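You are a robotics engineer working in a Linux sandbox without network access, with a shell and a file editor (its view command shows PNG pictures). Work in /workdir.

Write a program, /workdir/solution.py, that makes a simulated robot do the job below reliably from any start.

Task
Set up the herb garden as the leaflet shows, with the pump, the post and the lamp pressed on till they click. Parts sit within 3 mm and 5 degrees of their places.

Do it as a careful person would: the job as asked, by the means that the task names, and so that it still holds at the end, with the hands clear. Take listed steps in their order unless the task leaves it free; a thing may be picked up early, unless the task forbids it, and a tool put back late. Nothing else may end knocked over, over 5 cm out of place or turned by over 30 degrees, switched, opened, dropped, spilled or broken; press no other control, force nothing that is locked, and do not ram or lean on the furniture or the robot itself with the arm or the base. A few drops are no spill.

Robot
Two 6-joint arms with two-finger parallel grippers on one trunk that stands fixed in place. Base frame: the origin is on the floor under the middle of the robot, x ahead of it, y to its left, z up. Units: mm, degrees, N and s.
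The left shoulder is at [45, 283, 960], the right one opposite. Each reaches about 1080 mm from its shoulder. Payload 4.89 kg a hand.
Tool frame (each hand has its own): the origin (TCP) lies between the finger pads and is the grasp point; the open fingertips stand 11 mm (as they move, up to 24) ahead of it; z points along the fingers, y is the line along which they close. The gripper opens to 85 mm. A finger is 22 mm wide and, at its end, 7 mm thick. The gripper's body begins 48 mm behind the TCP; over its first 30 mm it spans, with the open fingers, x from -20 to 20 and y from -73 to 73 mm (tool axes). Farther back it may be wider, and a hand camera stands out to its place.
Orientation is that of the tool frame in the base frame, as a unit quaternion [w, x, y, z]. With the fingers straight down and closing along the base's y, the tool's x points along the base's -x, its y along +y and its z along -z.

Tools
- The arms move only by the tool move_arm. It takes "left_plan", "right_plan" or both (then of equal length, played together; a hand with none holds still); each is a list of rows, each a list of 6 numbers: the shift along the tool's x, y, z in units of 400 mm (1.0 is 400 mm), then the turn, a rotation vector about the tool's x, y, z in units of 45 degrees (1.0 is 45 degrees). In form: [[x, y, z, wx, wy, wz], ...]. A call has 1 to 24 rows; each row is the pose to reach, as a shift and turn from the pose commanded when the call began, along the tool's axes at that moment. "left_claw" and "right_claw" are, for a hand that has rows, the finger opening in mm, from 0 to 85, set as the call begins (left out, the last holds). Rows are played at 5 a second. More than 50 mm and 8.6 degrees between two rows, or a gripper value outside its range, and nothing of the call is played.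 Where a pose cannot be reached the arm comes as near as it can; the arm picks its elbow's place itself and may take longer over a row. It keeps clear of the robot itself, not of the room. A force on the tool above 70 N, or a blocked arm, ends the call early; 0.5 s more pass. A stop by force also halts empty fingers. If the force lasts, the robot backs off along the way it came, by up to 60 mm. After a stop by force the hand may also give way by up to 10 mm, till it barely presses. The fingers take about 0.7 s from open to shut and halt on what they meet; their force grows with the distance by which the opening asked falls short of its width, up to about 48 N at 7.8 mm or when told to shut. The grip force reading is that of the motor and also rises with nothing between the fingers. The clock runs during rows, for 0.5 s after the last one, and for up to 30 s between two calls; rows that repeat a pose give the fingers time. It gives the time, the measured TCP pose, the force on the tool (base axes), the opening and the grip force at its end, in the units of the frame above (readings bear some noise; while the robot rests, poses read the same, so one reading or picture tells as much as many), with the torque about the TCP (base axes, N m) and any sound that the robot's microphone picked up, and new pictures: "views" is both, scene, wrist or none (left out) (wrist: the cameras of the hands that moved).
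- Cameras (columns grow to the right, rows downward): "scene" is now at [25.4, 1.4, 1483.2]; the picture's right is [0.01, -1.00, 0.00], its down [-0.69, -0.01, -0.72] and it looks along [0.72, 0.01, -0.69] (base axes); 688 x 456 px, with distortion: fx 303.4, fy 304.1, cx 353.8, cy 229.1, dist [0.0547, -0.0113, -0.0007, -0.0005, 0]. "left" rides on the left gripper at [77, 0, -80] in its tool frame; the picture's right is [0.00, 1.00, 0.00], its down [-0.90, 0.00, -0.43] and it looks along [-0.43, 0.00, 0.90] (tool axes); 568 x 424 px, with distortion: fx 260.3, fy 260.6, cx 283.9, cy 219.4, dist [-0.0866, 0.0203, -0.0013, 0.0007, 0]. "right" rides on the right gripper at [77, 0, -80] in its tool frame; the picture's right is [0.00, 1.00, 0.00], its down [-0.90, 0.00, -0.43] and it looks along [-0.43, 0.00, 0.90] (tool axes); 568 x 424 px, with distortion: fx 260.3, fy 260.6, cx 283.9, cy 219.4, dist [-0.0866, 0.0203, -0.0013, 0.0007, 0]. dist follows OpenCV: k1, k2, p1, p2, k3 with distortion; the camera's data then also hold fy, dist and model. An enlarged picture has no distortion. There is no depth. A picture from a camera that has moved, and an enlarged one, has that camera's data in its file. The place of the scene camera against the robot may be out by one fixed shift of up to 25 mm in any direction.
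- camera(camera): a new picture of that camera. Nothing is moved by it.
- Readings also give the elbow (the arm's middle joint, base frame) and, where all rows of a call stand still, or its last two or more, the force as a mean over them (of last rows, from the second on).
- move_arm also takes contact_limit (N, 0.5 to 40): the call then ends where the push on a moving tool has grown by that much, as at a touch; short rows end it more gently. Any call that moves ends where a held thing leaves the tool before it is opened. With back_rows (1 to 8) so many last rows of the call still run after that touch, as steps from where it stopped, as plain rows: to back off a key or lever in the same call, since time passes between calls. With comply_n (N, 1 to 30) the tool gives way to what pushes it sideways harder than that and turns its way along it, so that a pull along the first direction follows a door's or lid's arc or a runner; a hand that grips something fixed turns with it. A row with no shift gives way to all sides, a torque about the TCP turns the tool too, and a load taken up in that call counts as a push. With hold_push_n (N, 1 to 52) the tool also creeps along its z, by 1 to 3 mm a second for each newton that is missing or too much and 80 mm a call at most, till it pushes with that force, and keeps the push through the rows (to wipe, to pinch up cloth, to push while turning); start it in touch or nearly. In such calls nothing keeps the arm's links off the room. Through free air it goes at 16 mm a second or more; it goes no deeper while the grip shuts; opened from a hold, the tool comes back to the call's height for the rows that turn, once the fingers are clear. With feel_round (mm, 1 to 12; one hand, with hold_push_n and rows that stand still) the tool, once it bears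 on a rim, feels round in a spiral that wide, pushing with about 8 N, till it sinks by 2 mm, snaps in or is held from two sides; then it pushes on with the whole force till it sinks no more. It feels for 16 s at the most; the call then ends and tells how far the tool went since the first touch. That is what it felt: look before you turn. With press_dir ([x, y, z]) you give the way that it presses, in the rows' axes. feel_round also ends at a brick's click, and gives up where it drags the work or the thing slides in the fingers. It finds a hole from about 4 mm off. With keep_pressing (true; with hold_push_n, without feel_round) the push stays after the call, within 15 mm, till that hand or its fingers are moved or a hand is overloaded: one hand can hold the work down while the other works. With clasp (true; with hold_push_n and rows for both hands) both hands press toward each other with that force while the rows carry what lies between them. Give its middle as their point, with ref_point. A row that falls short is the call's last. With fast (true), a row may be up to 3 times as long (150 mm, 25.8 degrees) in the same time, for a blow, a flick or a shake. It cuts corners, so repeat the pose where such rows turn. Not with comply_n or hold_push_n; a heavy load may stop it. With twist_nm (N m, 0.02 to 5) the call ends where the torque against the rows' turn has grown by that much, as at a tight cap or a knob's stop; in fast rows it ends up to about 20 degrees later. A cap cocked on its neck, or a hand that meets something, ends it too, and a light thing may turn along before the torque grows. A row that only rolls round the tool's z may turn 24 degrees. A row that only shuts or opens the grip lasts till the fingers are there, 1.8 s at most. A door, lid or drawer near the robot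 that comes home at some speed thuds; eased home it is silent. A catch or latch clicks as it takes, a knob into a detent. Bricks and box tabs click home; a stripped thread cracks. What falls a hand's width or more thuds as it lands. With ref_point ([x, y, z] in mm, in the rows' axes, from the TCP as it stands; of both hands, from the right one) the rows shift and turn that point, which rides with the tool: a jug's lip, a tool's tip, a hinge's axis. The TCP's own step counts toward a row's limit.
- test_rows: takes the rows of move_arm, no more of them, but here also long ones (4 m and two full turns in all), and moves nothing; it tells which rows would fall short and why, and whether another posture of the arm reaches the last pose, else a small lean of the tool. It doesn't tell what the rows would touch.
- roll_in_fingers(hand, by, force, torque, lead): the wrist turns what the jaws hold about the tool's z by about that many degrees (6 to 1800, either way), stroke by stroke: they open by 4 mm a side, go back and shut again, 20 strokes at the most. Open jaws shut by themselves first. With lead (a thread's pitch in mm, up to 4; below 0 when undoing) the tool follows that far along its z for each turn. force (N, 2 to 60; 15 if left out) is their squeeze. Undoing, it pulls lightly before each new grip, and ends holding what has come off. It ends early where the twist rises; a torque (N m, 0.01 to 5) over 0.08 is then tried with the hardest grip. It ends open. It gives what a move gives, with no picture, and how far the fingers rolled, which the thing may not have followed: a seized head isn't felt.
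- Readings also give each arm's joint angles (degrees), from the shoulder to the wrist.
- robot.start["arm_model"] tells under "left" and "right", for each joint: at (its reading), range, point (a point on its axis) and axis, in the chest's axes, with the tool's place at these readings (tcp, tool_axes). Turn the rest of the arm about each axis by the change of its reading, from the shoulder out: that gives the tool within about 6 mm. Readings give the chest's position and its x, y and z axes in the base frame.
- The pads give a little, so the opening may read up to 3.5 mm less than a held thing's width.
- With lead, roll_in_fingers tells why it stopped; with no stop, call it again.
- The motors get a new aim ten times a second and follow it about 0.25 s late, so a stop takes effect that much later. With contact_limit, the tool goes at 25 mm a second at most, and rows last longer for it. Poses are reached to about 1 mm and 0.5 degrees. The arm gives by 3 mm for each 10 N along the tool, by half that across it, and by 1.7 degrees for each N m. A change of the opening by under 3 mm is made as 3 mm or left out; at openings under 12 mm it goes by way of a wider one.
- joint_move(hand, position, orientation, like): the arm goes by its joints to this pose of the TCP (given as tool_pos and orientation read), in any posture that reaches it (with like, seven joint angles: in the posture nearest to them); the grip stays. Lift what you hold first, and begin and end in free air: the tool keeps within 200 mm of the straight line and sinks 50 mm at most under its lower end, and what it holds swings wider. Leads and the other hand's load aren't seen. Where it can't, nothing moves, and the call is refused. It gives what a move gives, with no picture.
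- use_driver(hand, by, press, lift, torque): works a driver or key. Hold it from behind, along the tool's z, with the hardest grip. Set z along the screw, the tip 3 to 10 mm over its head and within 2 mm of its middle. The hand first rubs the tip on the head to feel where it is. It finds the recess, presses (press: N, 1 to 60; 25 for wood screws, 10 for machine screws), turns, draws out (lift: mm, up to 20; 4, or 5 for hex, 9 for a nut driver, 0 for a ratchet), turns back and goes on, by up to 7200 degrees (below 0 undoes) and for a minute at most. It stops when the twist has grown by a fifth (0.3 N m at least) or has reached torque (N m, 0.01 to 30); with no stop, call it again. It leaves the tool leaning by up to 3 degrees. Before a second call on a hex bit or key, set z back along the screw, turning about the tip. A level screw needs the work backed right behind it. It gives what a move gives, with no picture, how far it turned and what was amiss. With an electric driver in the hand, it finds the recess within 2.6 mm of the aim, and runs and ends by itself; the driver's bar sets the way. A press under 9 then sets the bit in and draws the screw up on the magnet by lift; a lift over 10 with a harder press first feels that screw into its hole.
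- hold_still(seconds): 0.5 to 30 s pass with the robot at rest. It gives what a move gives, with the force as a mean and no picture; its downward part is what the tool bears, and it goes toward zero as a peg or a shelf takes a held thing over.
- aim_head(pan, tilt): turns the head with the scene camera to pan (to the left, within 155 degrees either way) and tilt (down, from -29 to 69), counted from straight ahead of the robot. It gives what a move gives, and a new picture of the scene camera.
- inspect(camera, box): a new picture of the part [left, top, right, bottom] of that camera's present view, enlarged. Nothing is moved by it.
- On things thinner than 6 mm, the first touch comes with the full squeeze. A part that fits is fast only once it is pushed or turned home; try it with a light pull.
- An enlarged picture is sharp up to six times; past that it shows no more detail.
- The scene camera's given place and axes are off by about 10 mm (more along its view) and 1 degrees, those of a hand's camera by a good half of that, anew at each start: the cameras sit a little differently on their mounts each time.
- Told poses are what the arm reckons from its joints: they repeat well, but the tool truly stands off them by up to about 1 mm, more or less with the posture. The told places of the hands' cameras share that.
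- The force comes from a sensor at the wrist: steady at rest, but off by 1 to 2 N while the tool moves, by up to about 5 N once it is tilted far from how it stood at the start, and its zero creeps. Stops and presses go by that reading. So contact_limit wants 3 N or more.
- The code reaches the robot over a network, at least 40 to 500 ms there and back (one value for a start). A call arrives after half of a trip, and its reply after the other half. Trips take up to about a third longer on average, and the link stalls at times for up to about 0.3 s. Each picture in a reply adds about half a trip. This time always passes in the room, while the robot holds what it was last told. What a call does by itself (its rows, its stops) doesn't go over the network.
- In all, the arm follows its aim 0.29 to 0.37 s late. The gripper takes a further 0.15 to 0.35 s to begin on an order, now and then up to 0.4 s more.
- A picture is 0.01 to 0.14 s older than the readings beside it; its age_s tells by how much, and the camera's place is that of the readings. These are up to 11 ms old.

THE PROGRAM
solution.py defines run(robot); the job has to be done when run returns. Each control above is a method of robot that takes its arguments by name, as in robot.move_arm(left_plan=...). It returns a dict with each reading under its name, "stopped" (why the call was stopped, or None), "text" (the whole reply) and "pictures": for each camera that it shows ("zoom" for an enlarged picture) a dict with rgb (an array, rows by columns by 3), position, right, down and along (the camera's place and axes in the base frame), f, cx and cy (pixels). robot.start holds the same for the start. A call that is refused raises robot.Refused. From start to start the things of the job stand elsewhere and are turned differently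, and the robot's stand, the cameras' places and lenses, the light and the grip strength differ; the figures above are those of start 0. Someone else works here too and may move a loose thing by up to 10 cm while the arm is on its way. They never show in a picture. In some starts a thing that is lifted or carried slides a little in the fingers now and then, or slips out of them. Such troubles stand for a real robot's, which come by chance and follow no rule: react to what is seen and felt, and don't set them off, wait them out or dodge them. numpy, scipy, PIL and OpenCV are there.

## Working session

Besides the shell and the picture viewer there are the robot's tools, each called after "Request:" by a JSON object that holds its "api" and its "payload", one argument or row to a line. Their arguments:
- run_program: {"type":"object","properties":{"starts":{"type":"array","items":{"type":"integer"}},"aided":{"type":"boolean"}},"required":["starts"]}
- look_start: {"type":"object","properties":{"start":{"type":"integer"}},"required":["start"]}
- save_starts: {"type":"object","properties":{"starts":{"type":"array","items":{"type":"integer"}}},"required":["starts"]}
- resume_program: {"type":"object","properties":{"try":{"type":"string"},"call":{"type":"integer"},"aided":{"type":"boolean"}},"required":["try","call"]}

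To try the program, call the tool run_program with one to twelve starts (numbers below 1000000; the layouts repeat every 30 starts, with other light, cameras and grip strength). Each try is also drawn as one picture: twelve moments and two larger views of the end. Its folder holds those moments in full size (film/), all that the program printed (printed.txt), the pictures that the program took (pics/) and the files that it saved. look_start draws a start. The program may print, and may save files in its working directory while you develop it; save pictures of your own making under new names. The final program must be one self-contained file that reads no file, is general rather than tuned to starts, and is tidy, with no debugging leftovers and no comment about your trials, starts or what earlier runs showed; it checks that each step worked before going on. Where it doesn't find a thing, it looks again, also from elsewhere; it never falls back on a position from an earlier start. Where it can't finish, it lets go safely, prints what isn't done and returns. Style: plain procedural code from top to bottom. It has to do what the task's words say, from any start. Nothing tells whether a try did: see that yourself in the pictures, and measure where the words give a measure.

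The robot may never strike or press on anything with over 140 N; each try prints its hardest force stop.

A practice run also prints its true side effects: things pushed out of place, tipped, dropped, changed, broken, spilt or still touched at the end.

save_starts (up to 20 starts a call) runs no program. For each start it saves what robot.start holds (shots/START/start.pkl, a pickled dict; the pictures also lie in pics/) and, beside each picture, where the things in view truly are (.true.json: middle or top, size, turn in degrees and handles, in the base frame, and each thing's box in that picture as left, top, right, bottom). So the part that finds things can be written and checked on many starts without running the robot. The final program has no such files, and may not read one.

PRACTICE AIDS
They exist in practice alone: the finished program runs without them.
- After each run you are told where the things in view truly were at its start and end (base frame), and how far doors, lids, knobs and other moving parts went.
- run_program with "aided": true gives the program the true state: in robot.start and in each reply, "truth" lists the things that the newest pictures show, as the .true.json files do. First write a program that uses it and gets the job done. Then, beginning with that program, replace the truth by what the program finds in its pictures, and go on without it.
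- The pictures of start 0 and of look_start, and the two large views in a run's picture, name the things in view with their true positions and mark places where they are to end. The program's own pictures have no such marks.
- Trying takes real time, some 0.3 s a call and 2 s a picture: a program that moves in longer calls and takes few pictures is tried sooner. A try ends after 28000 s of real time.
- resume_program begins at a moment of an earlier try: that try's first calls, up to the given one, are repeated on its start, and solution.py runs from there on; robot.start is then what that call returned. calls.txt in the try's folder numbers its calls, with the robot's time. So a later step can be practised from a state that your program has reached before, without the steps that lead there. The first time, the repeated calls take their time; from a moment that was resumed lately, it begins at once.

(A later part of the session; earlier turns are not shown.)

```bash
cd /workdir; cat src/a_base.py src/f_hold.py
```

```text
"""Set up the herb garden in the leaflet's order: pump, deck, baskets, plugs, domes, cap, post, lamp.

Lengths are in mm and angles in degrees. A pose is a 4 x 4 matrix in the base frame.
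"""
from functools import lru_cache

import cv2
import numpy as np
from numpy.linalg import inv, norm
from scipy import ndimage
from scipy.spatial.transform import Rotation

SIDE = {'left': 1, 'right': -1}
OTHER = {'left': 'right', 'right': 'left'}
UP = np.array([0., 0., 1.])
TABLE = 730.

NOW = {}        # the robot and its latest readings
MOUNT = {}      # hand -> pose of its camera in its tool frame
WOOD = {}       # hand -> the table's colour in its camera
THINGS = []     # what stands on the table: kind, pose, and whether it is fitted to the garden
HELD = {}       # hand -> what it holds: kind, pose in the tool frame, width, and where it came from
DONE = {}       # step -> whether its thing was seen or heard to sit right


# ---------------------------------------------------------------- geometry

def pose(point, axes=np.eye(3)):
    T = np.eye(4)
    T[:3, :3], T[:3, 3] = axes, point
    return T


def shift(x, y, z):
    return pose((x, y, z))


def turn(axis, angle):
    return pose(0, Rotation.from_euler(axis, angle, degrees=True).as_matrix())


def flat(point, yaw):
    return pose(point) @ turn('z', yaw)


def apply(T, points):
    return np.asarray(points, float) @ T[:3, :3].T + T[:3, 3]


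def unit(v):
    return v / (norm(v, axis=-1, keepdims=True) + 1e-12)


def angle_between(a, b):
    return np.degrees(np.arccos(np.clip((unit(a) * unit(b)).sum(-1), -1, 1)))


def yaw_of(T):
    return np.degrees(np.arctan2(T[1, 0], T[0, 0]))


def difference(A, B):
    """Distance and angle between two poses."""
    return norm(A[:3, 3] - B[:3, 3]), np.degrees(Rotation.from_matrix(A[:3, :3].T @ B[:3, :3]).magnitude())


def grid(*axes):
    return np.stack(np.meshgrid(*axes, indexing='ij'), -1).reshape(-1, len(axes)).astype(float)


def pointing_down(yaw, lean=0):
    """Tool orientation with the fingers down; with yaw 0 a positive lean points them ahead."""
    return turn('z', yaw) @ turn('y', 180 - lean)


def solid(T, centre, half, radius=0):
    """An obstacle: a box in the frame T, grown by radius in x and y."""
    return inv(T @ pose(centre)), np.array(half, float), radius


def gaps(points, solids):
    """Distance from each point to the nearest solid."""
    best = np.full(points.shape[:-1], 500.)
    for T, half, radius in solids:
        x, y, z = np.moveaxis(np.abs(apply(T, points)) - half, -1, 0)
        side = np.hypot(np.maximum(x, 0), np.maximum(y, 0)) + np.minimum(np.maximum(x, y), 0) - radius
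        best = np.minimum(best, np.hypot(np.maximum(side, 0), np.maximum(z, 0)) + np.minimum(np.maximum(side, z), 0))
    return best


CLUTTER = solid(np.eye(4), (0, 0, TABLE), (3000, 3000, 85))     # the layer in which loose parts may stand


# ---------------------------------------------------------------- arm and gripper model

def fingertip(opening):
    """How far the fingertips stand ahead of the TCP."""
    return np.sqrt(57.5 ** 2 - (opening / 2 - 5.5) ** 2) - 33


def gripper_balls(opening):
    tip, y = fingertip(opening), opening / 2
    finger = [(x, y + dy, tip - 2, 2) for x in (-8.5, -3, 3, 8.5) for dy in (2, 5)]
    finger += [(x, y + 3.5, tip - dz, 3.5) for x in (-7.5, 7.5) for dz in (9, 17, 27)]
    finger += [(x, y + 9.5, tip - dz, 4) for x in (-4, 4) for dz in (16, 25, 34)]
    finger += [(x, y + 14, tip - 50, 13) for x in (-5, 5)] + [(0, y / 2 + 38, tip - 70, 19), (0, 40, -72, 25)]
    balls = np.array(finger)
    body = [(0, 0, -72, 28), (0, 0, -105, 44), (0, 0, -145, 46), (80, 0, -92, 34), (55, 0, -115, 25), (-48, 0, -92, 28)]
    return np.vstack([balls, balls * [1, -1, 1, 1], body])


def arm_model(hand, points, fingers):
    """For TCP points and finger directions: wrist axis, how far the arm could stretch yet, and link centres."""
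    side = SIDE[hand]
    base = np.array([60., 420. * side, 960.])
    wrist = points - 242 * fingers
    d = wrist - base
    swing = np.arctan2(d[:, 1], d[:, 0]) + side * np.arcsin(np.minimum(134 / norm(d[:, :2], axis=1), 1))
    ahead = np.c_[np.cos(swing), np.sin(swing), 0 * swing]
    across = np.cross(UP, ahead)
    axis = unit(np.cross(fingers, across))
    cuff = wrist - 100 * axis + side * 134 * across
    length = norm(cuff - base, axis=1)
    rise = np.arctan2(cuff[:, 2] - base[2], ((cuff - base) * ahead).sum(1))
    rise += np.arccos(np.clip((425 ** 2 + length ** 2 - 392 ** 2) / (850 * length), -1, 1))
    elbow = base + 425 * (np.cos(rise)[:, None] * ahead + np.sin(rise)[:, None] * UP)
    links = [wrist + 50 * fingers, wrist, wrist - 50 * axis, wrist - 100 * axis, cuff - side * 67 * across]
    links += [cuff + k * (elbow - cuff) for k in (0, .15, .3, .5, .75, 1)]
    spare = np.minimum(805 - length, length - 250)
    spare = np.minimum(spare, 500 * (.88 - np.abs((fingers * across).sum(1))))
    return axis, spare, np.stack(links, 1)


def wrist_spin(hand, poses):
    axis = arm_model(hand, poses[:, :3, 3], poses[:, :3, 2])[0]
    return np.degrees(np.arctan2(-(axis * poses[:, :3, 1]).sum(1), -(axis * poses[:, :3, 0]).sum(1)))


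def spun(hand, points, fingers, spins):
    """Tool poses from TCP points, finger directions and angles of the last joint."""
    back = -arm_model(hand, points, fingers)[0]
    angle = np.radians(spins)[:, None]
    x = np.cos(angle) * back - np.sin(angle) * np.cross(fingers, back)
    poses = np.tile(np.eye(4), (len(points), 1, 1))
    poses[:, :3] = np.stack([x, np.cross(fingers, x), fingers, points], 2)
    return poses


def reachable(hand, poses, reserve=0, spin_limit=168):
    spare = arm_model(hand, poses[:, :3, 3], poses[:, :3, 2])[1]
    return (spare >= reserve) & (np.abs(wrist_spin(hand, poses)) <= spin_limit)


def clearance(hand, poses, balls, solids):
    """Least distance of the balls (tool frame) and of the arm from the solids, for each tool pose."""
    points = np.einsum('nij,kj->nki', poses[:, :3, :3], balls[:, :3]) + poses[:, None, :3, 3]
    links = arm_model(hand, poses[:, :3, 3], poses[:, :3, 2])[2]
    radii = np.r_[balls[:, 3], np.full(links.shape[1], 60)]
    return (gaps(np.concatenate([points, links], 1), solids) - radii).min(1)


# ---------------------------------------------------------------- motion

def act(control, **arguments):
    reply = getattr(NOW['robot'], control)(**arguments)
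    NOW.update(reply)
    if reply.get('heard'):
        NOW['sounds'].append(str(reply['heard']))
    return reply


def tool(hand):
    w, x, y, z = NOW[hand + '_orientation']
    return pose(NOW[hand + '_tool_pos'], Rotation.from_quat([x, y, z, w]).as_matrix())


def opening(hand):
    return float(np.clip(NOW[hand + '_opening'], 0, 85))


def gripping(hand, width):
    """Whether the fingers press on something of about a width."""
    return abs(opening(hand) - width) < 6.5 and NOW[hand + '_gripper_force'] > .9


def check_grip(hand):
    if hand in HELD and not gripping(hand, HELD[hand]['width']):
        raise RuntimeError('the %s has slipped out of the %s hand' % (HELD[hand]['kind'], hand))


def rows_of(steps):
    return np.c_[steps[:, :3, 3] / 400, Rotation.from_matrix(steps[:, :3, :3]).as_rotvec(degrees=True) / 45].tolist()


def play(hand, poses, grip=None, **options):
    """Move through closely spaced poses. Returns why it stopped early, or None."""
    if grip is not None:
        options[hand + '_claw'] = float(np.clip(grip, 0, 85))
    for k in range(0, len(poses), 24):
        rows = rows_of(inv(tool(hand)) @ np.array(poses[k:k + 24]))
        stopped = act('move_arm', **{hand + '_plan': rows}, **options)['stopped']
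        check_grip(hand)
        if stopped:
            return stopped
    return None


def slide(hand, goal, step=25, **options):
    """Move in a straight line."""
    start = tool(hand)
    distance, angle = difference(start, goal)
    count = int(max(distance / step, angle / 6)) + 1
    spin = Rotation.from_matrix(start[:3, :3].T @ goal[:3, :3]).as_rotvec()
    poses = [pose(start[:3, 3] + k * (goal - start)[:3, 3], start[:3, :3] @ Rotation.from_rotvec(k * spin).as_matrix())
             for k in np.arange(1, count + 1) / count]
    return play(hand, poses + [goal], **options)


def set_grip(hand, width):
    if act('move_arm', **{hand + '_plan': [[0] * 6] * 3, hand + '_claw': float(np.clip(width, 0, 85))})['stopped']:
        act('hold_still', seconds=.8)


def path_through(hand, stops):
    """Rows between stops (point, finger direction, wrist spin), so that the wrist never passes its end."""
    poses = []
    for first, second in zip(stops, stops[1:]):
        if np.abs(first - second).max() < 1e-6:
            continue
        fine = first + np.linspace(0, 1, 41)[:, None] * (second - first)
        T = spun(hand, fine[:, :3], unit(fine[:, 3:6]), fine[:, 6])
        turns = np.degrees(Rotation.from_matrix(np.swapaxes(T[:-1, :3, :3], 1, 2) @ T[1:, :3, :3]).magnitude())
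        effort = np.r_[0, np.cumsum(np.maximum(norm(np.diff(fine[:, :3], axis=0), axis=1) / 38, turns / 7.5))]
        share = np.interp(np.linspace(0, effort[-1], int(effort[-1]) + 2)[1:], effort, np.linspace(0, 1, 41))
        rows = first + np.r_[share, 1][:, None] * (second - first)
        poses.extend(spun(hand, rows[:, :3], unit(rows[:, 3:6]), rows[:, 6]))
    return np.array(poses)


def withdrawn(hand, stop, height, pull):
    """A stop raised to height and drawn toward the shoulder, by pull or as far as reach demands."""
    inward = unit(np.array([60, 420 * SIDE[hand], stop[2]]) - stop[:3])
    points = stop[:3] + max(height - stop[2], 0) * UP + np.arange(pull, 500, 10)[:, None] * inward
    spare = arm_model(hand, points, np.tile(stop[3:6], (len(points), 1)))[1]
    return np.r_[points[np.argmax(spare >= 0)], stop[3:]]


def detours(hand, first, last):
    """Lists of stops between two stops, the low and short ones first."""
    yield [first, last]
    level = max(first[2], last[2])
    sideways = np.r_[unit(np.cross(UP, last[:3] - first[:3])), 0, 0, 0, 0]
    ways = [(0, 0), (0, 90), (0, -90), (120, 0), (250, 0)]
    options = [(rise, *way) for rise in (0, 30, 60, 90, 130, 180, 240, 320) for way in ways]
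    options.sort(key=lambda way: (1 + 2 * (hand in HELD)) * way[0] + .8 * way[1] + .6 * abs(way[2]))
    for rise, pull, swerve in options:
        up, down = (withdrawn(hand, stop, level + rise, pull) for stop in (first, last))
        yield [first, up] + [up + k * (down - up) + swerve * sideways for k in (.25, .75) if swerve] + [down, last]
    for steps in np.random.default_rng(0).uniform((-120, -120, 20), (120, 120, 220), (150, 2, 3)):
        yield [first] + [stop + np.r_[step, 0, 0, 0, 0] for stop, step in zip((first, last), steps)] + [last]


def route(hand, goal, width):
    """A clear path to goal; with a load it keeps over the table."""
    ends = np.array([tool(hand), goal])
    first, last = np.c_[ends[:, :3, 3], ends[:, :3, 2], wrist_spin(hand, ends)]
    balls = np.vstack([gripper_balls(width), gripper_balls(opening(hand)), load_balls(hand)])
    hazards = [(solids, clearance(hand, ends, balls, solids)) for solids in (surroundings(hand), [CLUTTER])]
    best, best_path = -np.inf, None
    for stops in detours(hand, first, last):
        path = path_through(hand, stops)
        away = path[:, None, :3, 3] - ends[:, :3, 3]
        growth = .2 * np.abs(away[..., 2]) + .4 * norm(away[..., :2], axis=2)
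        margin = min((clearance(hand, path, balls, solids) - (room + growth).min(1).clip(max=25)).min()
                     for solids, room in hazards)
        margin -= 100 * (~reachable(hand, path, -6, 175)).any()
        margin -= 4 * (hand in HELD and path[:, 0, 3].min() < min(*ends[:, 0, 3], where('corner')[0, 3] + 110) - 5)
        if margin > best:
            best, best_path = margin, path
        if best > -2:
            break
    if best < -23:
        raise RuntimeError('the %s hand finds no clear way' % hand)
    return best_path


def travel(hand, goal, grip=None):
    """Go to a pose through free air."""
    for _ in range(4):
        distance, angle = difference(tool(hand), goal)
        if distance < 12 and angle < 3:
            if distance > 1.5 or angle > .6 or grip is not None:
                slide(hand, goal, grip=grip)
            return
        stopped = play(hand, route(hand, goal, opening(hand) if grip is None else grip), grip)
        if stopped and 'left the tool' not in stopped:
            raise RuntimeError('the %s hand was stopped on its way' % hand)
        grip = None
    raise RuntimeError('the %s hand does not get to where it should be' % hand)


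def rest_of(hand):
    return shift(490, 340 * SIDE[hand], 1090) @ pointing_down(0)


def park(hand):
    travel(hand, rest_of(hand))


# ---------------------------------------------------------------- choosing holds

SQUEEZE = {'green': 4, 'yellow': 4, 'plug': 5.5, 'dome': 2.2, 'cap': 6}     # all else is held with full force
SLANTS = (0, 12, -12, 24, -24, 36, -36)
# Heights on a round part: of the fingertips in a hold from the top, with their rise for a slant, and of side holds.
TIPS = {'green': (47.5, 4), 'yellow': (47.5, 4), 'plug': (48, 4), 'dome': (8, 6), 'cap': (16, 7), 'pump': (49, 4)}
WAISTS = {'green': (20, 52), 'yellow': (20, 52), 'plug': (22, 50), 'dome': (11, 18), 'cap': (0, 26), 'pump': (17, 56)}
# How far over its place a thing is lined up, and how far over it the hand arrives and takes a first look.
HOVER = {'green': 58, 'yellow': 58, 'plug': 63, 'dome': 20, 'cap': 20,
         'pump': 22, 'deck': 22, 'post': 48, 'lamp': 28, 'tank': 12}
ARRIVAL = dict({kind: height + 20 for kind, height in HOVER.items()}, pump=90, post=63)


def round_pinches(kind, way):
    """Ways to pinch a round part: height on its axis, depth of the fingertips, width, slant, and roll of the jaws."""
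    def width_at(*heights):
        return 2 * np.interp(heights, *np.transpose(PROFILE[kind])[::-1]).max()

    if way == 'top':
        tips, rise = TIPS[kind]
        return [(tips + rise * np.tan(np.radians(abs(s))), 0, width_at(tips + 5), s, 0) for s in SLANTS]
    if way == 'foot':
        return [(11 if kind == 'cap' else 14, 0, width_at(10), 180 + s, 0) for s in SLANTS]
    radius, height = size_of(kind)
    rows = [(height / 2, min(radius - 4, 9), height, 90, roll) for roll in (90, -90)]
    for waist in WAISTS[kind]:
        for slant in range(42, 127, 12):
            lean = np.radians(abs(90 - slant))
            width = width_at(*np.linspace(waist - 11 - 20 * (slant > 90), waist + 10 + 20 * (slant < 70), 20))
            depth = min((width / 2 - 3 - 11 * np.sin(lean)) / np.cos(lean), 9)
            rows += [(waist, depth, width, sign * slant, 0) for sign in (1, -1)]
    return rows


@lru_cache(None)
def holds(kind, way='top'):
    """All holds on a thing from its top, side or foot: tool poses in its frame, widths, and how awkward they are."""
    if kind in PROFILE:
        rows = [((0, 0, height), depth, width, yaw, slant, roll)
                for height, depth, width, slant, roll in round_pinches(kind, way) for yaw in range(0, 360, 15)]
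    elif way == 'side' and kind == 'post':
        rows = [((0, 0, z), depth - abs(s) / 6, width, yaw + flip, side + s, 0) for z in (110, 80, 135, 50)
                for depth, width, yaw in ((7, 12, 0), (3.5, 20, 90))
                for flip in (0, 180) for s in SLANTS for side in (90, -90)]
    elif way == 'foot' and kind == 'lamp':
        rows = [((x, 0, -6), 3 - abs(s) / 6, 49, flip, 180 + s, 0)
                for x in (-45, 45, -80, 80) for flip in (0, 180) for s in SLANTS]
    else:
        pinches = {'tank': [((0, 77.5, -15), 12, 31, 0)],
                   'deck': [((0, -26, 10), 6, 12, 90), ((0, -26, 10), 6, 38, 0)],
                   'post': [((0, 0, 188), 12, 12, 0), ((0, 0, 188), 12, 20, 90)],
                   'lamp': [((0, y, -8), 9, 32, 90) for y in (76, 52)]}[kind]
        rows = [(point, depth - abs(s) / 8, width, yaw + flip, s, 0) for point, depth, width, yaw in pinches
                for flip in (0, 180) for s in SLANTS if kind != 'post' or s > -20]     # its foot has to stay in view
    tools = np.array([pose(point) @ pointing_down(yaw, slant) @ shift(0, 0, depth - fingertip(width)) @ turn('z', roll)
                      for point, depth, width, yaw, slant, roll in rows])
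    widths, slants = (np.array([row[k] for row in rows], float) for k in (2, 4))
    awkward = np.abs((slants + 45) % 90 - 45)
    if kind in PROFILE and way == 'side':       # it should allow passing the part on, or else standing it on the table
        balls = gripper_balls(widths[-1])
        stands = (tools[:, 2, :3] @ balls[:, :3].T + tools[:, 2, 3:] - balls[:, 3] - 5 * (balls[:, 3] > 10)).min(1) > 2
        passes = np.repeat([passable(kind, *hold) for hold in zip(tools[::24], widths[::24])], 24)
        passing = .7 * awkward + 15 * (tools[:, 2, 0] > 0)
        awkward = np.select([passes, stands & (np.abs(slants) < 75)], [passing, 35], 80)
    if kind == 'lamp' and way != 'foot':
        awkward += 14 * (tools[:, 1, 0] < 0) + np.array([6 * (row[0][1] < 70) for row in rows])
    return tools, widths, awkward


def hands_apart(kind, giving, width):
    """For each hold from the top, the gap between that hand and one that holds the thing already."""
    tools, widths, _ = holds(kind)
    mine, theirs = np.vstack([gripper_balls(width), gripper_balls(width + 14)]), gripper_balls(widths[0] + 14)
    centres, radii = apply(giving, mine[:, :3]), theirs[:, 3:] + mine[:, 3]
    return np.array([(norm(apply(hold, theirs[:, :3])[:, None] - centres, axis=2) - radii).min() for hold in tools])


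def passable(kind, giving, width):
    """Whether a hold leaves the top of a thing free for the other hand."""
    if kind not in PROFILE:
        return kind == 'post' or (kind == 'lamp' and giving[2, 2] > 0)
    low = apply(giving, (0, 0, fingertip(width) - 6))[2] < size_of(kind)[1] / 2 - 3
    return low and hands_apart(kind, giving, width)[holds(kind)[2] < 20].max() > 5


def symmetries(kind):
    """The turns of a thing about its own axis that make no difference."""
    step = 15 if kind in PROFILE else 180 if kind == 'post' else 360
    return np.array([turn('z', yaw) for yaw in range(0, 360, step)])


def raised(poses, height):
    lifted = np.array(poses)
    lifted[..., 2, 3] += height
    return lifted


def backed(poses, distance):
    """Tool poses drawn back from a hold: as nearly upward as the jaws allow."""
    jaws = poses[..., :3, 1]
    result = np.array(poses)
    result[..., :3, 3] += distance * unit(UP - jaws * jaws[..., 2:])
    return result


def room_at(hand, poses, width, spread, solids, floor=0):
    """Clearance, up to 8 mm, of a hand on its way down to each pose; -50 where it cannot get there."""
    room = np.where(reachable(hand, poses, 4) & reachable(hand, backed(poses, 65), 0), 8., -50)
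    for distance, grip in [(0, width), (0, width + spread)] + [(d, width + spread) for d in (6, 20, 40, 65)]:
        live = room > -12
        if live.any():
            gap = clearance(hand, backed(poses[live], max(distance, floor)), gripper_balls(grip), solids)
            room[live] = np.minimum(room[live], gap + (6 + 4 * np.minimum(gap, 0)) * (distance + floor == 0))
    return room


def view_of(target, poses, solids):
    """How clear, up to 15 mm, the camera's line of sight to a target is from each tool pose."""
    eyes = (poses @ DRAWN_MOUNT)[:, :3, 3]
    return gaps(target + unit(eyes - target)[:, None] * np.arange(30, 150, 8)[:, None], solids).min(1).clip(0, 15)


def least_strain(hand, kind, places, tools, awkward):
    """For each place of a thing, the awkwardness of the easiest of some holds that reaches it."""
    options = (symmetries(kind)[:, None] @ tools).reshape(-1, 4, 4)
    poses = (raised(places, ARRIVAL[kind] + 5)[:, None] @ options).reshape(-1, 4, 4)
    possible = reachable(hand, poses, 8, 165).reshape(len(places), -1)
    return np.where(possible, np.resize(awkward, len(options)), 99).min(1)


def placeable(hand, kind, place, tools, widths):
    """For each hold, the clearance with which the hand can best put the thing in its place."""
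    if kind in PROFILE and len(tools) > 24:
        return np.repeat(placeable(hand, kind, place, tools[::24], widths[::24]), 24)
    return np.array([placings(hand, kind, place, hold, width)[1].max() for hold, width in zip(tools, widths)])


def placings(hand, kind, place, hold, width):
    """The tool poses that put a held thing in its place, and the clearance of each."""
    poses = place @ symmetries(kind) @ hold
    room = room_at(hand, poses, width, 8, obstacles(known(kind, fitted=False)), 12)
    return poses, np.where(reachable(hand, raised(poses, ARRIVAL[kind]), 3), room, -50)


def way_up(T):
    return 'top' if T[2, 2] > .8 else 'foot' if T[2, 2] < -.8 else 'side'


def hold_options(hand, thing, place=None):
    """Holds on a thing where it lies, with their widths, finger spreads and merits."""
    kind, T, way = thing['kind'], thing['pose'], way_up(thing['pose'])
    tools, widths, awkward = holds(kind, way)
    poses = T @ tools
    lean = angle_between(poses[:, :3, 2], -UP)
    merit = -.003 * np.abs(wrist_spin(hand, poses))
    if kind in PROFILE and way == 'side':
        merit -= .1 * awkward + .03 * lean + .06 * np.abs(angle_between(poses[:, :3, 1], UP) - 90) + 100 * (lean > 57)
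    else:
        merit -= .1 * np.maximum(awkward, lean) + 100 * (lean > 42) + 1.5 * (tools[:, 2, 0] > 0) * (way == 'side')
    if place is not None and way == 'top':      # a round part can be set down and taken anew
        merit += np.clip(placeable(hand, kind, place, tools, widths) - 5, -4 if kind in PROFILE else -99, 0) * 2
    for missed in NOW['missed']:
        merit -= 5 * (np.abs(poses - missed)[:, :3] / (.3, .3, .3, 12) < 1).all((1, 2))
    solids, rooms = obstacles([thing]), np.full((2, len(tools)), -50.)
    merit += .1 * (view_of(middle_of(kind, T), backed(poses, 55), solids) - 15) * (kind in PROFILE)
    for width in set(widths):
        rows = (widths == width) & (merit > -60)
        for k, spread in enumerate((16, 8)):
            rooms[k, rows] = room_at(hand, poses[rows], width, spread, solids) - 2 * k if rows.any() else 0
    rooms += 1.5 * np.minimum(rooms - 3, 0)
    return tools, widths, np.array([16, 8])[rooms.argmax(0)], merit + rooms.max(0)


def fitness(kind, room, slant):
    """How well a hold serves for putting a thing in its place, by the room it leaves there and its slant; 0 at best."""
    return 2 * np.minimum(room - 5, 0) - .5 * np.maximum(slant - (12 if kind == 'pump' else 24), 0)


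def well_held(hand, place):
    """Whether a round part sits square between the jaws, in a hold that is about as good for fitting it as any."""
    load = HELD[hand]
    kind = load['kind']
    tools, widths, slants = holds(kind)
    room = placings(hand, kind, place, inv(load['pose']), load['width'])[1].max()
    best = fitness(kind, placeable('right', kind, place, tools, widths), slants).max()
    square = opening(hand) < load['width'] + 2
    return square and fitness(kind, room, angle_between(load['pose'][:3, 2], -UP)) > best - 4


def free_spots(hand, kind):
    """Bare patches of the table, and for parts wider than its holes of the rack, with their merits."""
    corner = where('corner')[:2, 3]
    spots = grid(np.arange(45, 400, 10) + corner[0], np.arange(45 + corner[1], 521, 10), [TABLE + 20])
    space = gaps(spots, obstacles()[1:])
    if kind in ('dome', 'pump'):
        inside = (TOPS['rack'][:2] - np.abs(apply(inv(where('rack')), spots)[:, :2])).min(1)
        spots[inside > 0, 2] += LEVEL['rack'] - TABLE
        space = np.where(inside > 0, np.minimum(gaps(spots, obstacles(known('rack'))[1:]), 1.5 * inside), space)
    spare = np.min([arm_model(side, spots + 120 * UP, np.tile(-UP, (len(spots), 1)))[1] for side in (hand, 'right')], 0)
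    merit = .15 * np.minimum(space, 70) + .05 * np.minimum((spots[:, :2] - corner).min(1), 130)
    merit += .1 * np.minimum(spare - 20, 0)
    merit -= .01 * norm(spots - tool(hand)[:3, 3], axis=1) + 100 * (space < max(size_of(kind) * (1, .5)) + 14)
    for _ in range(14):
        best = merit.argmax()
        yield spots[best] - 20 * UP, merit[best]
        merit[norm(spots - spots[best], axis=1) < 50] = -200


def resting_place(hand):
    """The tool pose that rests a held round part where it can best be taken anew: on its foot, if the hold allows."""
    load = HELD[hand]
    kind, width, solids, best = load['kind'], load['width'], obstacles(), (-np.inf,)
    for spot, merit in free_spots(hand, kind):
        for group, penalty in zip(attitudes_of(kind, spot[2]), (0, 6, 6 if spot[2] == TABLE else 100)):
            rests = shift(*spot[:2], 0) @ np.array(group)[:, None] @ symmetries(kind)
            poses = (rests @ inv(load['pose'])).reshape(-1, 4, 4)
            lean = angle_between(poses[:, :3, 2], -UP)
            poses = poses[lean < lean.min() + .1]
            spins = wrist_spin(hand, np.vstack([poses, [tool(hand)]]))
            totals = merit - penalty - .03 * lean.min() - .004 * np.abs(spins[:-1] - spins[-1])
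            totals += 3 * (room_at(hand, poses, width, 10, solids) - 7).clip(max=0)
            totals -= 200 * (lean.min() > 76) + 50 * ~reachable(hand, raised(poses, 100), 10, 160)
            for k in np.argsort(-totals)[:1 if len(group) == 1 else 8]:
                if totals[k] > best[0]:
                    anew = hold_options('right', {'kind': kind, 'pose': poses[k] @ load['pose']})[3].max()
                    best = max(best, (totals[k] + 2 * min(anew - 7, 0), poses[k]), key=lambda option: option[0])
    return best[1]
```

```bash
cd /workdir; cat src/h_do.py src/i_run.py
```

```text
# ---------------------------------------------------------------- handling

CLICKS = ('pump', 'post', 'lamp')
# How far over its place a thing that has found its opening may first bear, and the pushes that send it home.
SEAT = {'pump': 6.8, 'post': 15, 'lamp': 12, 'cap': 9, 'plug': 12, 'dome': 3.6}
PUSHES = dict.fromkeys(CLICKS, (12, 22, 30, 38, 45, 52)) | {'deck': (6,), 'cap': (20, 32, 46), 'plug': (22, 34, 46)}


def clasp(hand, kind, T, width):
    """Shut the fingers on a thing that stands at T; tells whether they have it."""
    set_grip(hand, width - SQUEEZE.get(kind, width))
    if not gripping(hand, width):
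        return False
    held = inv(tool(hand)) @ T
    if kind in PROFILE:     # the jaws draw its axis to their middle
        along = (shift(0, 0, fingertip(width) - 7) - held)[:3, 3] @ held[:3, 2]
        held[1, 3] = -along * held[1, 2]
    HELD[hand] = {'kind': kind, 'pose': held, 'width': width, 'from': T}
    return True


def release(hand):
    """Open the fingers a little and draw them up. Returns the pose at which the thing was let go."""
    load, here = HELD.pop(hand), tool(hand)
    play(hand, [here] * 4 + [backed(here, distance) for distance in (6, 16, 28, 42, 55, 55)], load['width'] + 10)
    return here @ load['pose']


def choose(things, place):
    """The hand and the thing that are easiest to begin with; what lies on the garden comes first."""
    best = (-np.inf,)
    for thing in [t for t in things if t['pose'][2, 3] > LEVEL['tank']] or things:
        near = 'left' if thing['pose'][1, 3] > 60 else 'right'
        for hand in (near, OTHER[near]):
            merit = hold_options(hand, thing, place)[3].max()
            merit -= 3 * (way_up(thing['pose']) != 'top') + 4 * (hand != near)
            best = max(best, (merit, hand, thing), key=lambda option: option[0])
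            if merit > 0:
                break
        if best[0] > 6:
            break
    return best[1:]


def approach(hand, thing, place, wary):
    """Go above the best hold on a thing, if wary after a look from around. Returns pose, width and spread, or None."""
    kind, pictures = thing['kind'], []
    if wary:
        span = 200 if kind in PROFILE else 380
        pictures = look(hand, middle_of(kind, thing['pose']), span / 3 + 170, span, 2)
        if not fit_loose(pictures, thing):
            return None
    before = thing['pose']
    hold, width, spread, merit = max(zip(*hold_options(hand, thing, place)), key=lambda option: option[3])
    if merit < -40:
        raise RuntimeError('there is no room to take the %s' % kind)
    travel(hand, backed(before @ hold, 55), width + spread)
    pictures.append(snap(hand, middle_of(kind, before), 200))
    if fit_loose(pictures, thing) and before[:3, 2] @ thing['pose'][:3, 2] > 0:
        return thing['pose'] @ hold, width, spread
    return None if wary else approach(hand, thing, place, True)


def pick(hand, thing, place):
    """Take a thing up; tells whether the hand has it."""
    kind, T = thing['kind'], thing['pose']
    make_way(hand)
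    found = approach(hand, thing, place, kind in ('deck', 'lamp') or way_up(T) != 'top' or in_garden(T))
    if not found:
        return False
    goal, width, spread = found
    play(hand, [backed(goal, distance) for distance in (*range(44, -1, -4), 0)], contact_limit=6)
    if difference(tool(hand), goal)[0] > 4 or not clasp(hand, kind, thing['pose'], width):
        NOW['missed'].append(goal)
        set_grip(hand, width + spread)
        slide(hand, backed(tool(hand), 55), 12)
        return False
    forget([thing])
    slide(hand, raised(tool(hand), 50 if kind == 'post' else 30), 6)
    return True


def press(hand, force, step=np.eye(4), **options):
    down = tool(hand)[:3, :3].T @ -UP
    rows = rows_of(np.array([step] * 7))
    act('move_arm', **{hand + '_plan': rows}, hold_push_n=force, press_dir=down.tolist(), **options)
    check_grip(hand)


def press_home(hand, kind, depth=-np.inf):
    """Press harder and harder, till a click or a depth, making up for the arm's give. Returns the height reached."""
    upright, steps = tool(hand), np.eye(4)
    for force in PUSHES[kind]:
        step = inv(tool(hand)) @ raised(upright, (tool(hand) - upright)[2, 3]) if kind in CLICKS else np.eye(4)
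        press(hand, force, step)
        steps, reached = steps @ step, tool(hand)[2, 3]
        if clicked() or reached < depth:
            break
    if force > 10:
        press(hand, 3, inv(steps))
    return reached


def clicked():
    return any('snap' in sound or 'click' in sound for sound in NOW['sounds'])


def best_twist(hand, kind, hole):
    """How to turn a held thing about its own axis for its place, so that the hand has room and a view."""
    load = HELD[hand]
    poses, room = placings(hand, kind, place_of(kind, hole), inv(load['pose']), load['width'])
    spins, now = wrist_spin(hand, poses), wrist_spin(hand, tool(hand)[None])
    view = view_of(place_of(kind, hole)[:3, 3], raised(poses, HOVER[kind]), obstacles()) * (kind == 'pump')
    effort = .004 * np.abs(spins - now) + .03 * np.maximum(np.abs(spins) - 130, 0)
    k = np.argmax(np.minimum(room, 6) + .15 * view - effort)
    if room[k] < -20:
        raise RuntimeError('the %s hand cannot bring the %s to its place' % (hand, kind))
    return symmetries(kind)[k]


def beside_socket(hand, over):
    """A tool pose near one over the socket, in which the post's foot shows against the table and hides nothing."""
    steps = np.vstack([ring(0, 36, 16)[:, :3], (0, 0, 0)])
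    poses = np.array([pose(step) @ over for step in steps])
    ahead = unit((over @ (HELD[hand]['pose'] - DRAWN_MOUNT))[:3, 3] * [1, 1, 0])
    merit = steps @ where('tank')[:3, 1] + 3 * np.minimum(steps @ ahead + 15, 0)
    return poses[np.argmax(merit - 200 * ~reachable(hand, poses, 3))]


def line_up(hand, kind, hole, trust):
    """Bring the held thing just over its place by what the camera shows. Returns the tool's pose for the place."""
    load = HELD[hand]

    def goal():
        return place_of(kind, hole) @ twist @ inv(load['pose'])

    def view(span, trust=trust):
        picture = snap(hand, apply(place_of(kind, hole), (0, 0, HOVER[kind])), span)
        fit_load(picture, trust)
        return without_load(picture)

    for last in (False, False, True):
        twist = best_twist(hand, kind, hole)
        planned = goal()
        over = raised(planned, ARRIVAL[kind])
        travel(hand, beside_socket(hand, over) if kind == 'post' else over)
        picture = view(260 if kind in SUNK else 400)
        hidden = kind == 'lamp'     # it covers the whole garden
        seen = hidden or (fit_seat(picture, kind) if kind == 'deck' else fit_garden([picture]))
        if not (seen or last):
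            measure_garden(hand)
        elif sum(difference(planned, goal())) < 8:
            break
    if kind == 'pump':
        slide(hand, raised(goal(), HOVER[kind]))
        fit_seat(view(180), kind)
    if kind == 'post':
        fit_seat(view(180, 1), kind)
        slide(hand, raised(goal(), ARRIVAL[kind] - 5))
    slide(hand, raised(goal(), HOVER[kind] - 4))
    return goal()


def lower(hand, kind, goal):
    """Lower a held thing until it bears. Returns how high it then stands; what clicks has to meet something."""
    end = {'green': 2, 'yellow': 2, 'plug': 8, 'post': -14}.get(kind, -8 if kind in CLICKS else -2)
    touched = slide(hand, raised(goal, end), 2.6, contact_limit=8 if kind == 'post' else 4)
    return (tool(hand) - goal)[2, 3] if touched or kind not in CLICKS else np.inf


def insert(hand, kind, hole):
    """Lower the held thing into its place; what clicks is pressed until it does."""
    make_way(hand)
    seat = SEAT.get(kind, 4.5)
    for attempt in range(3):
        goal = line_up(hand, kind, hole, .03 if attempt or kind == 'post' else .12)
        NOW['sounds'].clear()
        height = lower(hand, kind, goal)
        if seat < height < np.inf and kind in ('pump', 'deck', 'cap', 'lamp'):
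            press(hand, 9, feel_round=3 + attempt)
            height = (tool(hand) - goal)[2, 3] - 1
        elif attempt:
            for hop in ring(0, 1.2 + attempt, 6)[:, :3]:
                if seat < height < np.inf:
                    slide(hand, raised(pose(hop) @ goal, HOVER[kind] - 4), 4)
                    height = lower(hand, kind, pose(hop) @ goal)
        if height <= seat:
            if kind in CLICKS + ('deck',) and not clicked():
                press_home(hand, kind)
            if kind != 'pump' or clicked() or attempt:
                return
        slide(hand, raised(tool(hand), (goal - tool(hand))[2, 3] + HOVER[kind] + 10), 8)
    raise RuntimeError('the %s does not go into its place' % kind)


def tamp(hand, kind, hole):
    """Press on the top of a thing with the shut fingers, harder and harder; tells whether it went home."""
    top = {'post': (0, 0, 200), 'lamp': (0, 80, -1.5)}.get(kind) or (0, 0, size_of(kind)[1])
    balls = gripper_balls(0)
    lows = balls[:, :3] @ tool(hand)[:3, :3].T - balls[:, 3:] * UP
    tip = lows[lows[:, 2] < lows[:, 2].min() + 1].mean(0)
    goal = pose(apply(place_of(kind, hole), top) - tip, tool(hand)[:3, :3])
    touched = slide(hand, raised(goal, 24), 6, grip=0, contact_limit=6)
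    touched = touched or slide(hand, raised(goal, -6), 2, contact_limit=3)
    height = (tool(hand) - goal)[2, 3]
    if touched and height < 2 * SEAT[kind]:
        height = press_home(hand, kind, goal[2, 3] - 5 * (kind in CLICKS)) - goal[2, 3]
    slide(hand, raised(tool(hand), 45), 10)
    return clicked() if kind in CLICKS else -5 < height < 2


def place_of(kind, hole):
    if kind == 'lamp':
        return where('post') @ pose(np.subtract(PLACE['lamp'], PLACE['post']))
    if hole is None:
        return where('tank') @ pose(PLACE[kind])
    return where('deck') @ shift(*hole, -SUNK[kind])


def hand_over(giver, place):
    """Pass a part that is held by its side or foot to the other hand, which takes it by its top."""
    taker, load = OTHER[giver], HELD[giver]
    kind = load['kind']
    span, spin = (150, FIXED) if kind in PROFILE else (300, 2)
    fit_load(snap(giver, apply(tool(giver), middle_of(kind, load['pose'])), span))
    shown, hold, width = meeting(giver, place)
    travel(giver, shown @ inv(load['pose']))
    travel(taker, tool(giver) @ load['pose'] @ shift(0, 0, 110) @ hold, width + 14)
    for distance in (70, 35):
        T = tool(giver) @ load['pose']
        slide(taker, T @ shift(0, 0, distance) @ hold)
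        picture = blanked(snap(taker, middle_of(kind, T), span), finger_bodies(tool(giver), opening(giver)))
        seen = refine([picture], T, outline_of(kind), (3, 3, 2, 2, 2, spin), (16,) + CLOSE)
        load['pose'] = inv(tool(giver)) @ seen
    slide(taker, seen @ hold, 4, contact_limit=6)
    if difference(tool(taker), seen @ hold)[0] > 4 or not clasp(taker, kind, seen, width):
        set_grip(taker, width + 14)
        slide(taker, seen @ shift(0, 0, 110) @ hold, 12)
        raise RuntimeError('the %s hand does not get hold of the %s' % (taker, kind))
    del HELD[giver]
    HELD[taker]['from'] = where('rack') @ HOLDER if kind == 'post' else load['from'] @ OVERTURNED
    set_grip(giver, load['width'] + 16)
    slide(giver, tool(giver) @ shift(0, 0, -110), 12)
    return taker


def meeting(giver, place):
    """Where to show the held part, and the other hand's hold on it, so that the two hands stay well apart."""
    taker, load = OTHER[giver], HELD[giver]
    kind = load['kind']
    tools, widths, awkward = holds(kind)
    mine, theirs = gripper_balls(load['width'] + 12), gripper_balls(widths[0] + 14)
    apart = hands_apart(kind, inv(load['pose']), load['width'])
    ease = np.minimum(apart, 12) - .15 * awkward - 200 * (apart < 1)
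    ease += fitness(kind, placeable(taker, kind, place, tools, widths), awkward).clip(-15 if kind in PROFILE else -200)
    spots = grid((640, 710, 780), (-200, -140, -80, 0, 100, 180), (930, 1000))
    turns = [pointing_down(SIDE[taker] * yaw, lean) @ turn('z', spin)
             for yaw in (50, 70, 90) for lean in (40, 55, 70, 85) for spin in range(0, 360, 30)]
    poses = np.array([pose(spot) @ A for spot in spots for A in turns])
    poses = poses[reachable(giver, poses, 20, 150) & reachable(giver, poses @ shift(0, 0, -110), 5)]
    poses = poses[clearance(giver, poses, np.vstack([mine, load_balls(giver)]), obstacles() + [CLUTTER]) > 25]
    ends = (poses @ load['pose'])[:, :3, 3]
    ways = ends[:, None] + np.linspace(0, .8, 9)[:, None] * (tool(giver)[:3, 3] - ends)[:, None]
    safety = .1 * gaps(ways, [solid(where('tank'), (0, 0, 0), (135, 65, 999))]).min(1).clip(-20, 50)
    safety += .06 * np.minimum(ends[:, 0] - where('corner')[0, 3], 150)
    best = (-np.inf,)
    for k in np.argsort(-ease)[:16]:
        near, far = (poses @ load['pose'] @ shift(0, 0, distance) @ tools[k] for distance in (0, 110))
        lean = np.maximum(angle_between(near[:, :3, 2], -UP), angle_between(poses[:, :3, 2], -UP))
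        merit = ease[k] + safety - .1 * lean
        merit -= .02 * poses[:, 2, 3] + .01 * np.abs(wrist_spin(taker, near)) + .005 * np.abs(wrist_spin(giver, poses))
        merit += .1 * np.minimum(SIDE[giver] * near[:, 1, 2] * 100 - 50, 0)
        merit -= 100 * ~(reachable(taker, near, 20, 150) & reachable(taker, far, 5, 160))
        merit -= 100 * (clearance(taker, near, theirs, obstacles() + [CLUTTER]) < 25)
        best = max(best, (merit.max(), poses[merit.argmax()] @ load['pose'], tools[k], widths[k]),
                   key=lambda option: option[0])
    if best[0] < -100:
        raise RuntimeError('the hands cannot meet')
    return best[1:]

# ---------------------------------------------------------------- bringing the tank within reach

def strain_at(places, usable):
    """For tank poses, how awkward the hands' poses will be when they fit the parts."""
    strains = [least_strain(hand, kind, places @ pose(PLACE[kind]), *usable[kind]) - free
               for hand, kind, free in (('left', 'deck', 24), ('right', 'post', 24), ('left', 'lamp', 26))]
    tools, _, awkward = holds('green')
    tools, awkward = tools[::24], awkward[::24]
    strains += [least_strain(hand, 'pump', places @ pose(PLACE['pump']), tools, awkward) - 12 for hand in SIDE]
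    holes = [least_strain('right', 'green', places @ shift(*hole, -44), tools, awkward) for hole in HOLES + [FILL_HOLE]]
    return np.maximum(strains + [np.max(holes, 0) - 24], 0).sum(0)


def tank_path(goal):
    start = where('tank')
    angle = yaw_of(inv(start) @ goal)
    return np.array([flat(start[:3, 3] + k * (goal - start)[:3, 3], yaw_of(start) + k * angle)
                     for k in np.linspace(0, 1, 9)])


def tank_hold(goal):
    """The easiest hold by the socket that carries the tank to goal: awkwardness, hand, hold and width."""
    best, path = (99,), tank_path(goal)
    for hand in SIDE:
        solids = obstacles(known(fitted=True))
        for hold, width, awkward in zip(*holds('tank')):
            poses = path @ hold
            if awkward < best[0] and np.abs(np.diff(wrist_spin(hand, poses))).max() < 90 \
                    and room_at(hand, poses, width, 16, solids).min() > 5:
                best = (awkward, hand, hold, width)
    return best


def better_place():
    """The nearest free place for the tank from which all parts can be fitted with ease, or None if it may stay."""
    usable = {}
    for hand, kind in (('left', 'deck'), ('right', 'post'), ('left', 'lamp')):
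        merits = hold_options(hand, known(kind)[0])[3]
        tools, _, awkward = holds(kind)
        usable[kind] = tools[merits > merits.max() - 9], awkward[merits > merits.max() - 9]
    start = where('tank')
    moves = grid(range(-240, 61, 20), range(-140, 141, 20), range(-60, 61, 15))
    costs = 8 + .06 * norm(moves[:, :2], axis=1) + .2 * np.abs(moves[:, 2])
    solids = obstacles(known(fitted=True))[1:] + [solid(where('corner'), (-490, 0, 0), (500, 3000, 3000))]
    balls = balls_of('tank', np.eye(4))[:, :3]
    room = min(gaps(apply(start, balls), solids).min() - 5, 15)
    least, best = strain_at(start[None], usable)[0], None
    for (x, y, angle), cost in zip(moves[np.argsort(costs)], np.sort(costs)):
        goal = shift(x, y, 0) @ start @ turn('z', angle)
        if cost < least and gaps(apply(goal, balls), solids).min() > 26:
            cost += strain_at(goal[None], usable)[0]
            if cost < least and min(gaps(apply(T, balls), solids).min() for T in raised(tank_path(goal), 8)) > room:
                cost += .2 * tank_hold(goal)[0] + 1000 * (tank_hold(goal)[0] > 36)
                least, best = min((least, best), (cost, goal), key=lambda option: option[0])
    return best


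def carry_tank(goal):
    """Take the tank by its socket and carry it just clear of the table; tells whether it got there."""
    _, hand, hold, width = tank_hold(goal)
    before = where('tank').copy()
    measure_garden(hand)
    if difference(before, where('tank'))[0] > 10:
        return False
    travel(hand, backed(where('tank') @ hold, 55), width + 16)
    if fit_garden([snap(hand, apply(where('tank'), SOCKET), 300)]):
        slide(hand, where('tank') @ hold, 4, contact_limit=6)
    if difference(tool(hand), where('tank') @ hold)[0] < 4 and clasp(hand, 'tank', where('tank'), width):
        try:
            slide(hand, raised(tool(hand), 14), 3)
            slide(hand, raised(goal @ hold, 12), 8)
            slide(hand, raised(goal @ hold, -3), 2)
        except RuntimeError as trouble:
            print('Letting go of the tank, as', trouble)
        T = release(hand)
        move_garden('tank', flat((*T[:2, 3], LEVEL['tank']), yaw_of(T)))
    else:
        slide(hand, backed(tool(hand), 55), 12, grip=width + 16)
    measure_garden(hand)
    return sum(difference(goal, where('tank'))) < 8


def shift_tank():
    """Move the open tank a little way if the arms cannot serve it where it stands."""
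    for _ in range(4):
        goal = better_place()
        if goal is None or carry_tank(goal):
            return


# ---------------------------------------------------------------- the job

STEPS = ([('pump', None), ('deck', None)] + list(zip(['green'] * 3 + ['yellow'] * 2, HOLES))
         + [('plug', hole) for hole in HOLES] + [('dome', hole) for hole in HOLES]
         + [('cap', FILL_HOLE), ('post', None), ('lamp', None)])
REVIEWED = [('plug', HOLES[0]), ('dome', HOLES[0]), ('post', None), ('lamp', None)]     # these begin with a review
SHOWN = dict(SUNK, plug=54, post=170)       # the height on a fitted thing by which it is looked at


def deck_sits(hand):
    """Look whether the deck lies level on the rim; the tank may have been drawn along. Returns its pose, or None."""
    place = place_of('deck', None)
    pictures = look(hand, place[:3, 3], 260, 380, 2)
    T, score = best_fit(pictures, 'deck', [place], LYING, CLOSE)
    if score < .45 or T[2, 3] > place[2, 3] + 4.5 or angle_between(T[:3, 2], UP) > 1.2:
        return None
    move_garden('tank', flat((*T[:2, 3], LEVEL['tank']), yaw_of(T)))
    return flat(T[:3, 3], yaw_of(T))


def in_place(T, place, height=0):
    """Whether a thing is in a place, judged by a point at some height on its axis."""
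    off = apply(T - place, (0, 0, height))
    return max(norm(off[:2]), abs(off[2])) < 3 and angle_between(T[:3, 2], place[:3, 2]) < 4


def shows(pictures, kind, hole):
    """Whether pictures show a thing in its place."""
    lowest = {'plug': 54, 'post': 36}.get(kind, SUNK.get(kind, -999))

    def outline(eye):
        rows = outline_of(kind)(eye)
        return rows[rows[:, 2] >= lowest - .1]

    place = place_of(kind, hole)
    T = refine(pictures, place, outline, (1, 1, 1, .5, .5, FIXED if kind in PROFILE else 1), CLOSE[1:])
    return support(pictures, T, outline) > .45 and in_place(T, place, SHOWN.get(kind, 0))


def sits(hand, kind, hole):
    """Look whether a thing that has been let go sits in its place."""
    target = apply(place_of(kind, hole), (0, 0, SHOWN.get(kind, 0)))
    if kind in SUNK and shows([snap(hand, target, 200)], kind, hole):
        return True
    pictures = look(hand, target, 260, 340, 2)
    fit_garden(pictures)
    return shows(pictures, kind, hole)


def set_down(hand):
    """Put a held thing down: a round part on the bare table, any other back where it came from."""
    load = HELD[hand]
    kind = load['kind']
    try:
        goal = resting_place(hand) if kind in PROFILE else load['from'] @ inv(load['pose'])
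        travel(hand, raised(goal, 45))
        slide(hand, raised(goal, -8), 3, contact_limit=4)
    except RuntimeError:
        check_grip(hand)
        slide(hand, raised(tool(hand), TABLE - tool(hand)[2, 3]), 4, contact_limit=5)
        goal = tool(hand)
    release(hand)
    note(kind, goal @ load['pose'])


def unload(hand):
    """Set down what a hand holds; if that has slipped out, draw the fingers clear and return where it was."""
    if not gripping(hand, HELD[hand]['width']):
        return release(hand)[:3, 3]
    set_down(hand)
    return None


def settled(hand, kind, hole):
    """Press a thing home where it needs that, and check that it sits in its place. Returns its pose, or None."""
    if kind == 'deck':
        return deck_sits(hand)
    home = kind in CLICKS and clicked() or kind in ('plug', 'cap') + CLICKS and tamp(hand, kind, hole)
    return place_of(kind, hole) if home or sits(hand, kind, hole) else None


def astray(hand, kind, hole, count):
    """Search for a thing that does not show in its place; tells whether more than count of its kind are elsewhere."""
    search(hand, kind, place_of(kind, hole)[:3, 3])
    forget([thing for thing in known(kind, fitted=False) if in_place(thing['pose'], place_of(kind, hole))])
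    return len(known(kind)) > count


def tick_off(kind, hole, T):
    """Note a step as done; as doubtful, if there is no pose at which its thing is known to sit."""
    note(kind, place_of(kind, hole) if T is None else T, fitted=True)
    DONE[kind, hole] = T is not None


def review():
    """Tell whether the uppermost part in each hole is still there; one that has been moved has to be fitted again."""
    pictures, count = measure_garden('right'), len(DONE)
    uppermost = {hole: kind for kind, hole in STEPS if hole and (kind, hole) in DONE}
    gone = [(kind, hole) for hole, kind in uppermost.items()
            if not (shows(pictures, kind, hole) or sits('right', kind, hole))]
    for kind, hole in gone:
        forget([thing for thing in known(kind, fitted=True) if in_place(thing['pose'], place_of(kind, hole))])
        del DONE[kind, hole]
    for kind, hole in gone:
        if not astray('right', kind, hole, len(known(kind, fitted=True))):
            tick_off(kind, hole, None)
    return len(DONE) == count


def fit(kind, hole):
    """One step of the leaflet: fetch a thing, put it in its place and see that it sits there."""
    hand = 'left' if kind in ('deck', 'lamp') else 'right'
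    spot = None if known(kind, fitted=False) else np.mean(AREA[hand], 0)
    NOW['sounds'].clear()
    for _ in range(12):
        try:
            for holder in list(HELD):
                spot = unload(holder)
                if spot is not None and norm((spot - place_of(kind, hole)[:3, 3])[:2]) < 10:    # it may have gone in
                    T = settled(holder, kind, hole)
                    if T is not None:
                        return tick_off(kind, hole, T)
            if spot is not None:
                search(hand, kind, spot)
            if not known(kind, fitted=False):
                break
            hand, thing = choose(known(kind, fitted=False), place_of(kind, hole))
            spot = middle_of(kind, thing['pose'])
            if kind in ('deck', 'lamp'):
                measure_garden(hand)
            if not pick(hand, thing, place_of(kind, hole)):
                continue
            if way_up(thing['pose']) != 'top' and passable(kind, inv(HELD[hand]['pose']), HELD[hand]['width']):
                hand = hand_over(hand, place_of(kind, hole))
            if kind in PROFILE and not well_held(hand, place_of(kind, hole)):
                continue
            insert(hand, kind, hole)
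            thing = note(kind, release(hand))
            T = settled(hand, kind, hole)
            forget([thing])
            if T is not None or not astray(hand, kind, hole, len(known(kind))):
                return tick_off(kind, hole, T)
            spot = None
        except Exception as trouble:
            print('Trying again, as', trouble)
            spot = tool(hand)[:3, 3]
    raise RuntimeError('the %s could not be fitted' % kind)


def ready_for(kind, hole):
    """Prepare the garden for a step; tells whether the earlier steps still hold."""
    try:
        if kind in ('pump', 'deck'):
            shift_tank()
        return (kind, hole) not in REVIEWED or review()
    except RuntimeError as trouble:
        print('Taking the garden as it stands, as', trouble)
        return True


def assemble():
    """Take the steps in their order."""
    for _ in range(2 * len(STEPS)):
        kind, hole = next(step for step in STEPS if step not in DONE)
        if ready_for(kind, hole):
            fit(kind, hole)
        if len(DONE) == len(STEPS):
            return
    raise RuntimeError('parts keep leaving their places')


def run(robot):
    NOW.update(robot.start, robot=robot, sounds=[], missed=[])
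    MOUNT.update(left=DRAWN_MOUNT, right=DRAWN_MOUNT)
    try:
        survey()
        assemble()
    except Exception as trouble:
        print('Stopped, as %s. Not fitted: %s.' % (trouble, ', '.join(step[0] for step in STEPS if step not in DONE)))
    for hand in SIDE:
        try:
            if hand in HELD:
                unload(hand)
            park(hand)
        except Exception as trouble:
            print('The %s hand stays where it is, as %s.' % (hand, trouble))
    if not all(DONE.values()):
        print('Put in, but not seen to sit right: %s.' % ', '.join(step[0] for step in DONE if not DONE[step]))
    elif len(DONE) == len(STEPS):
        print('The herb garden is set up.')
```

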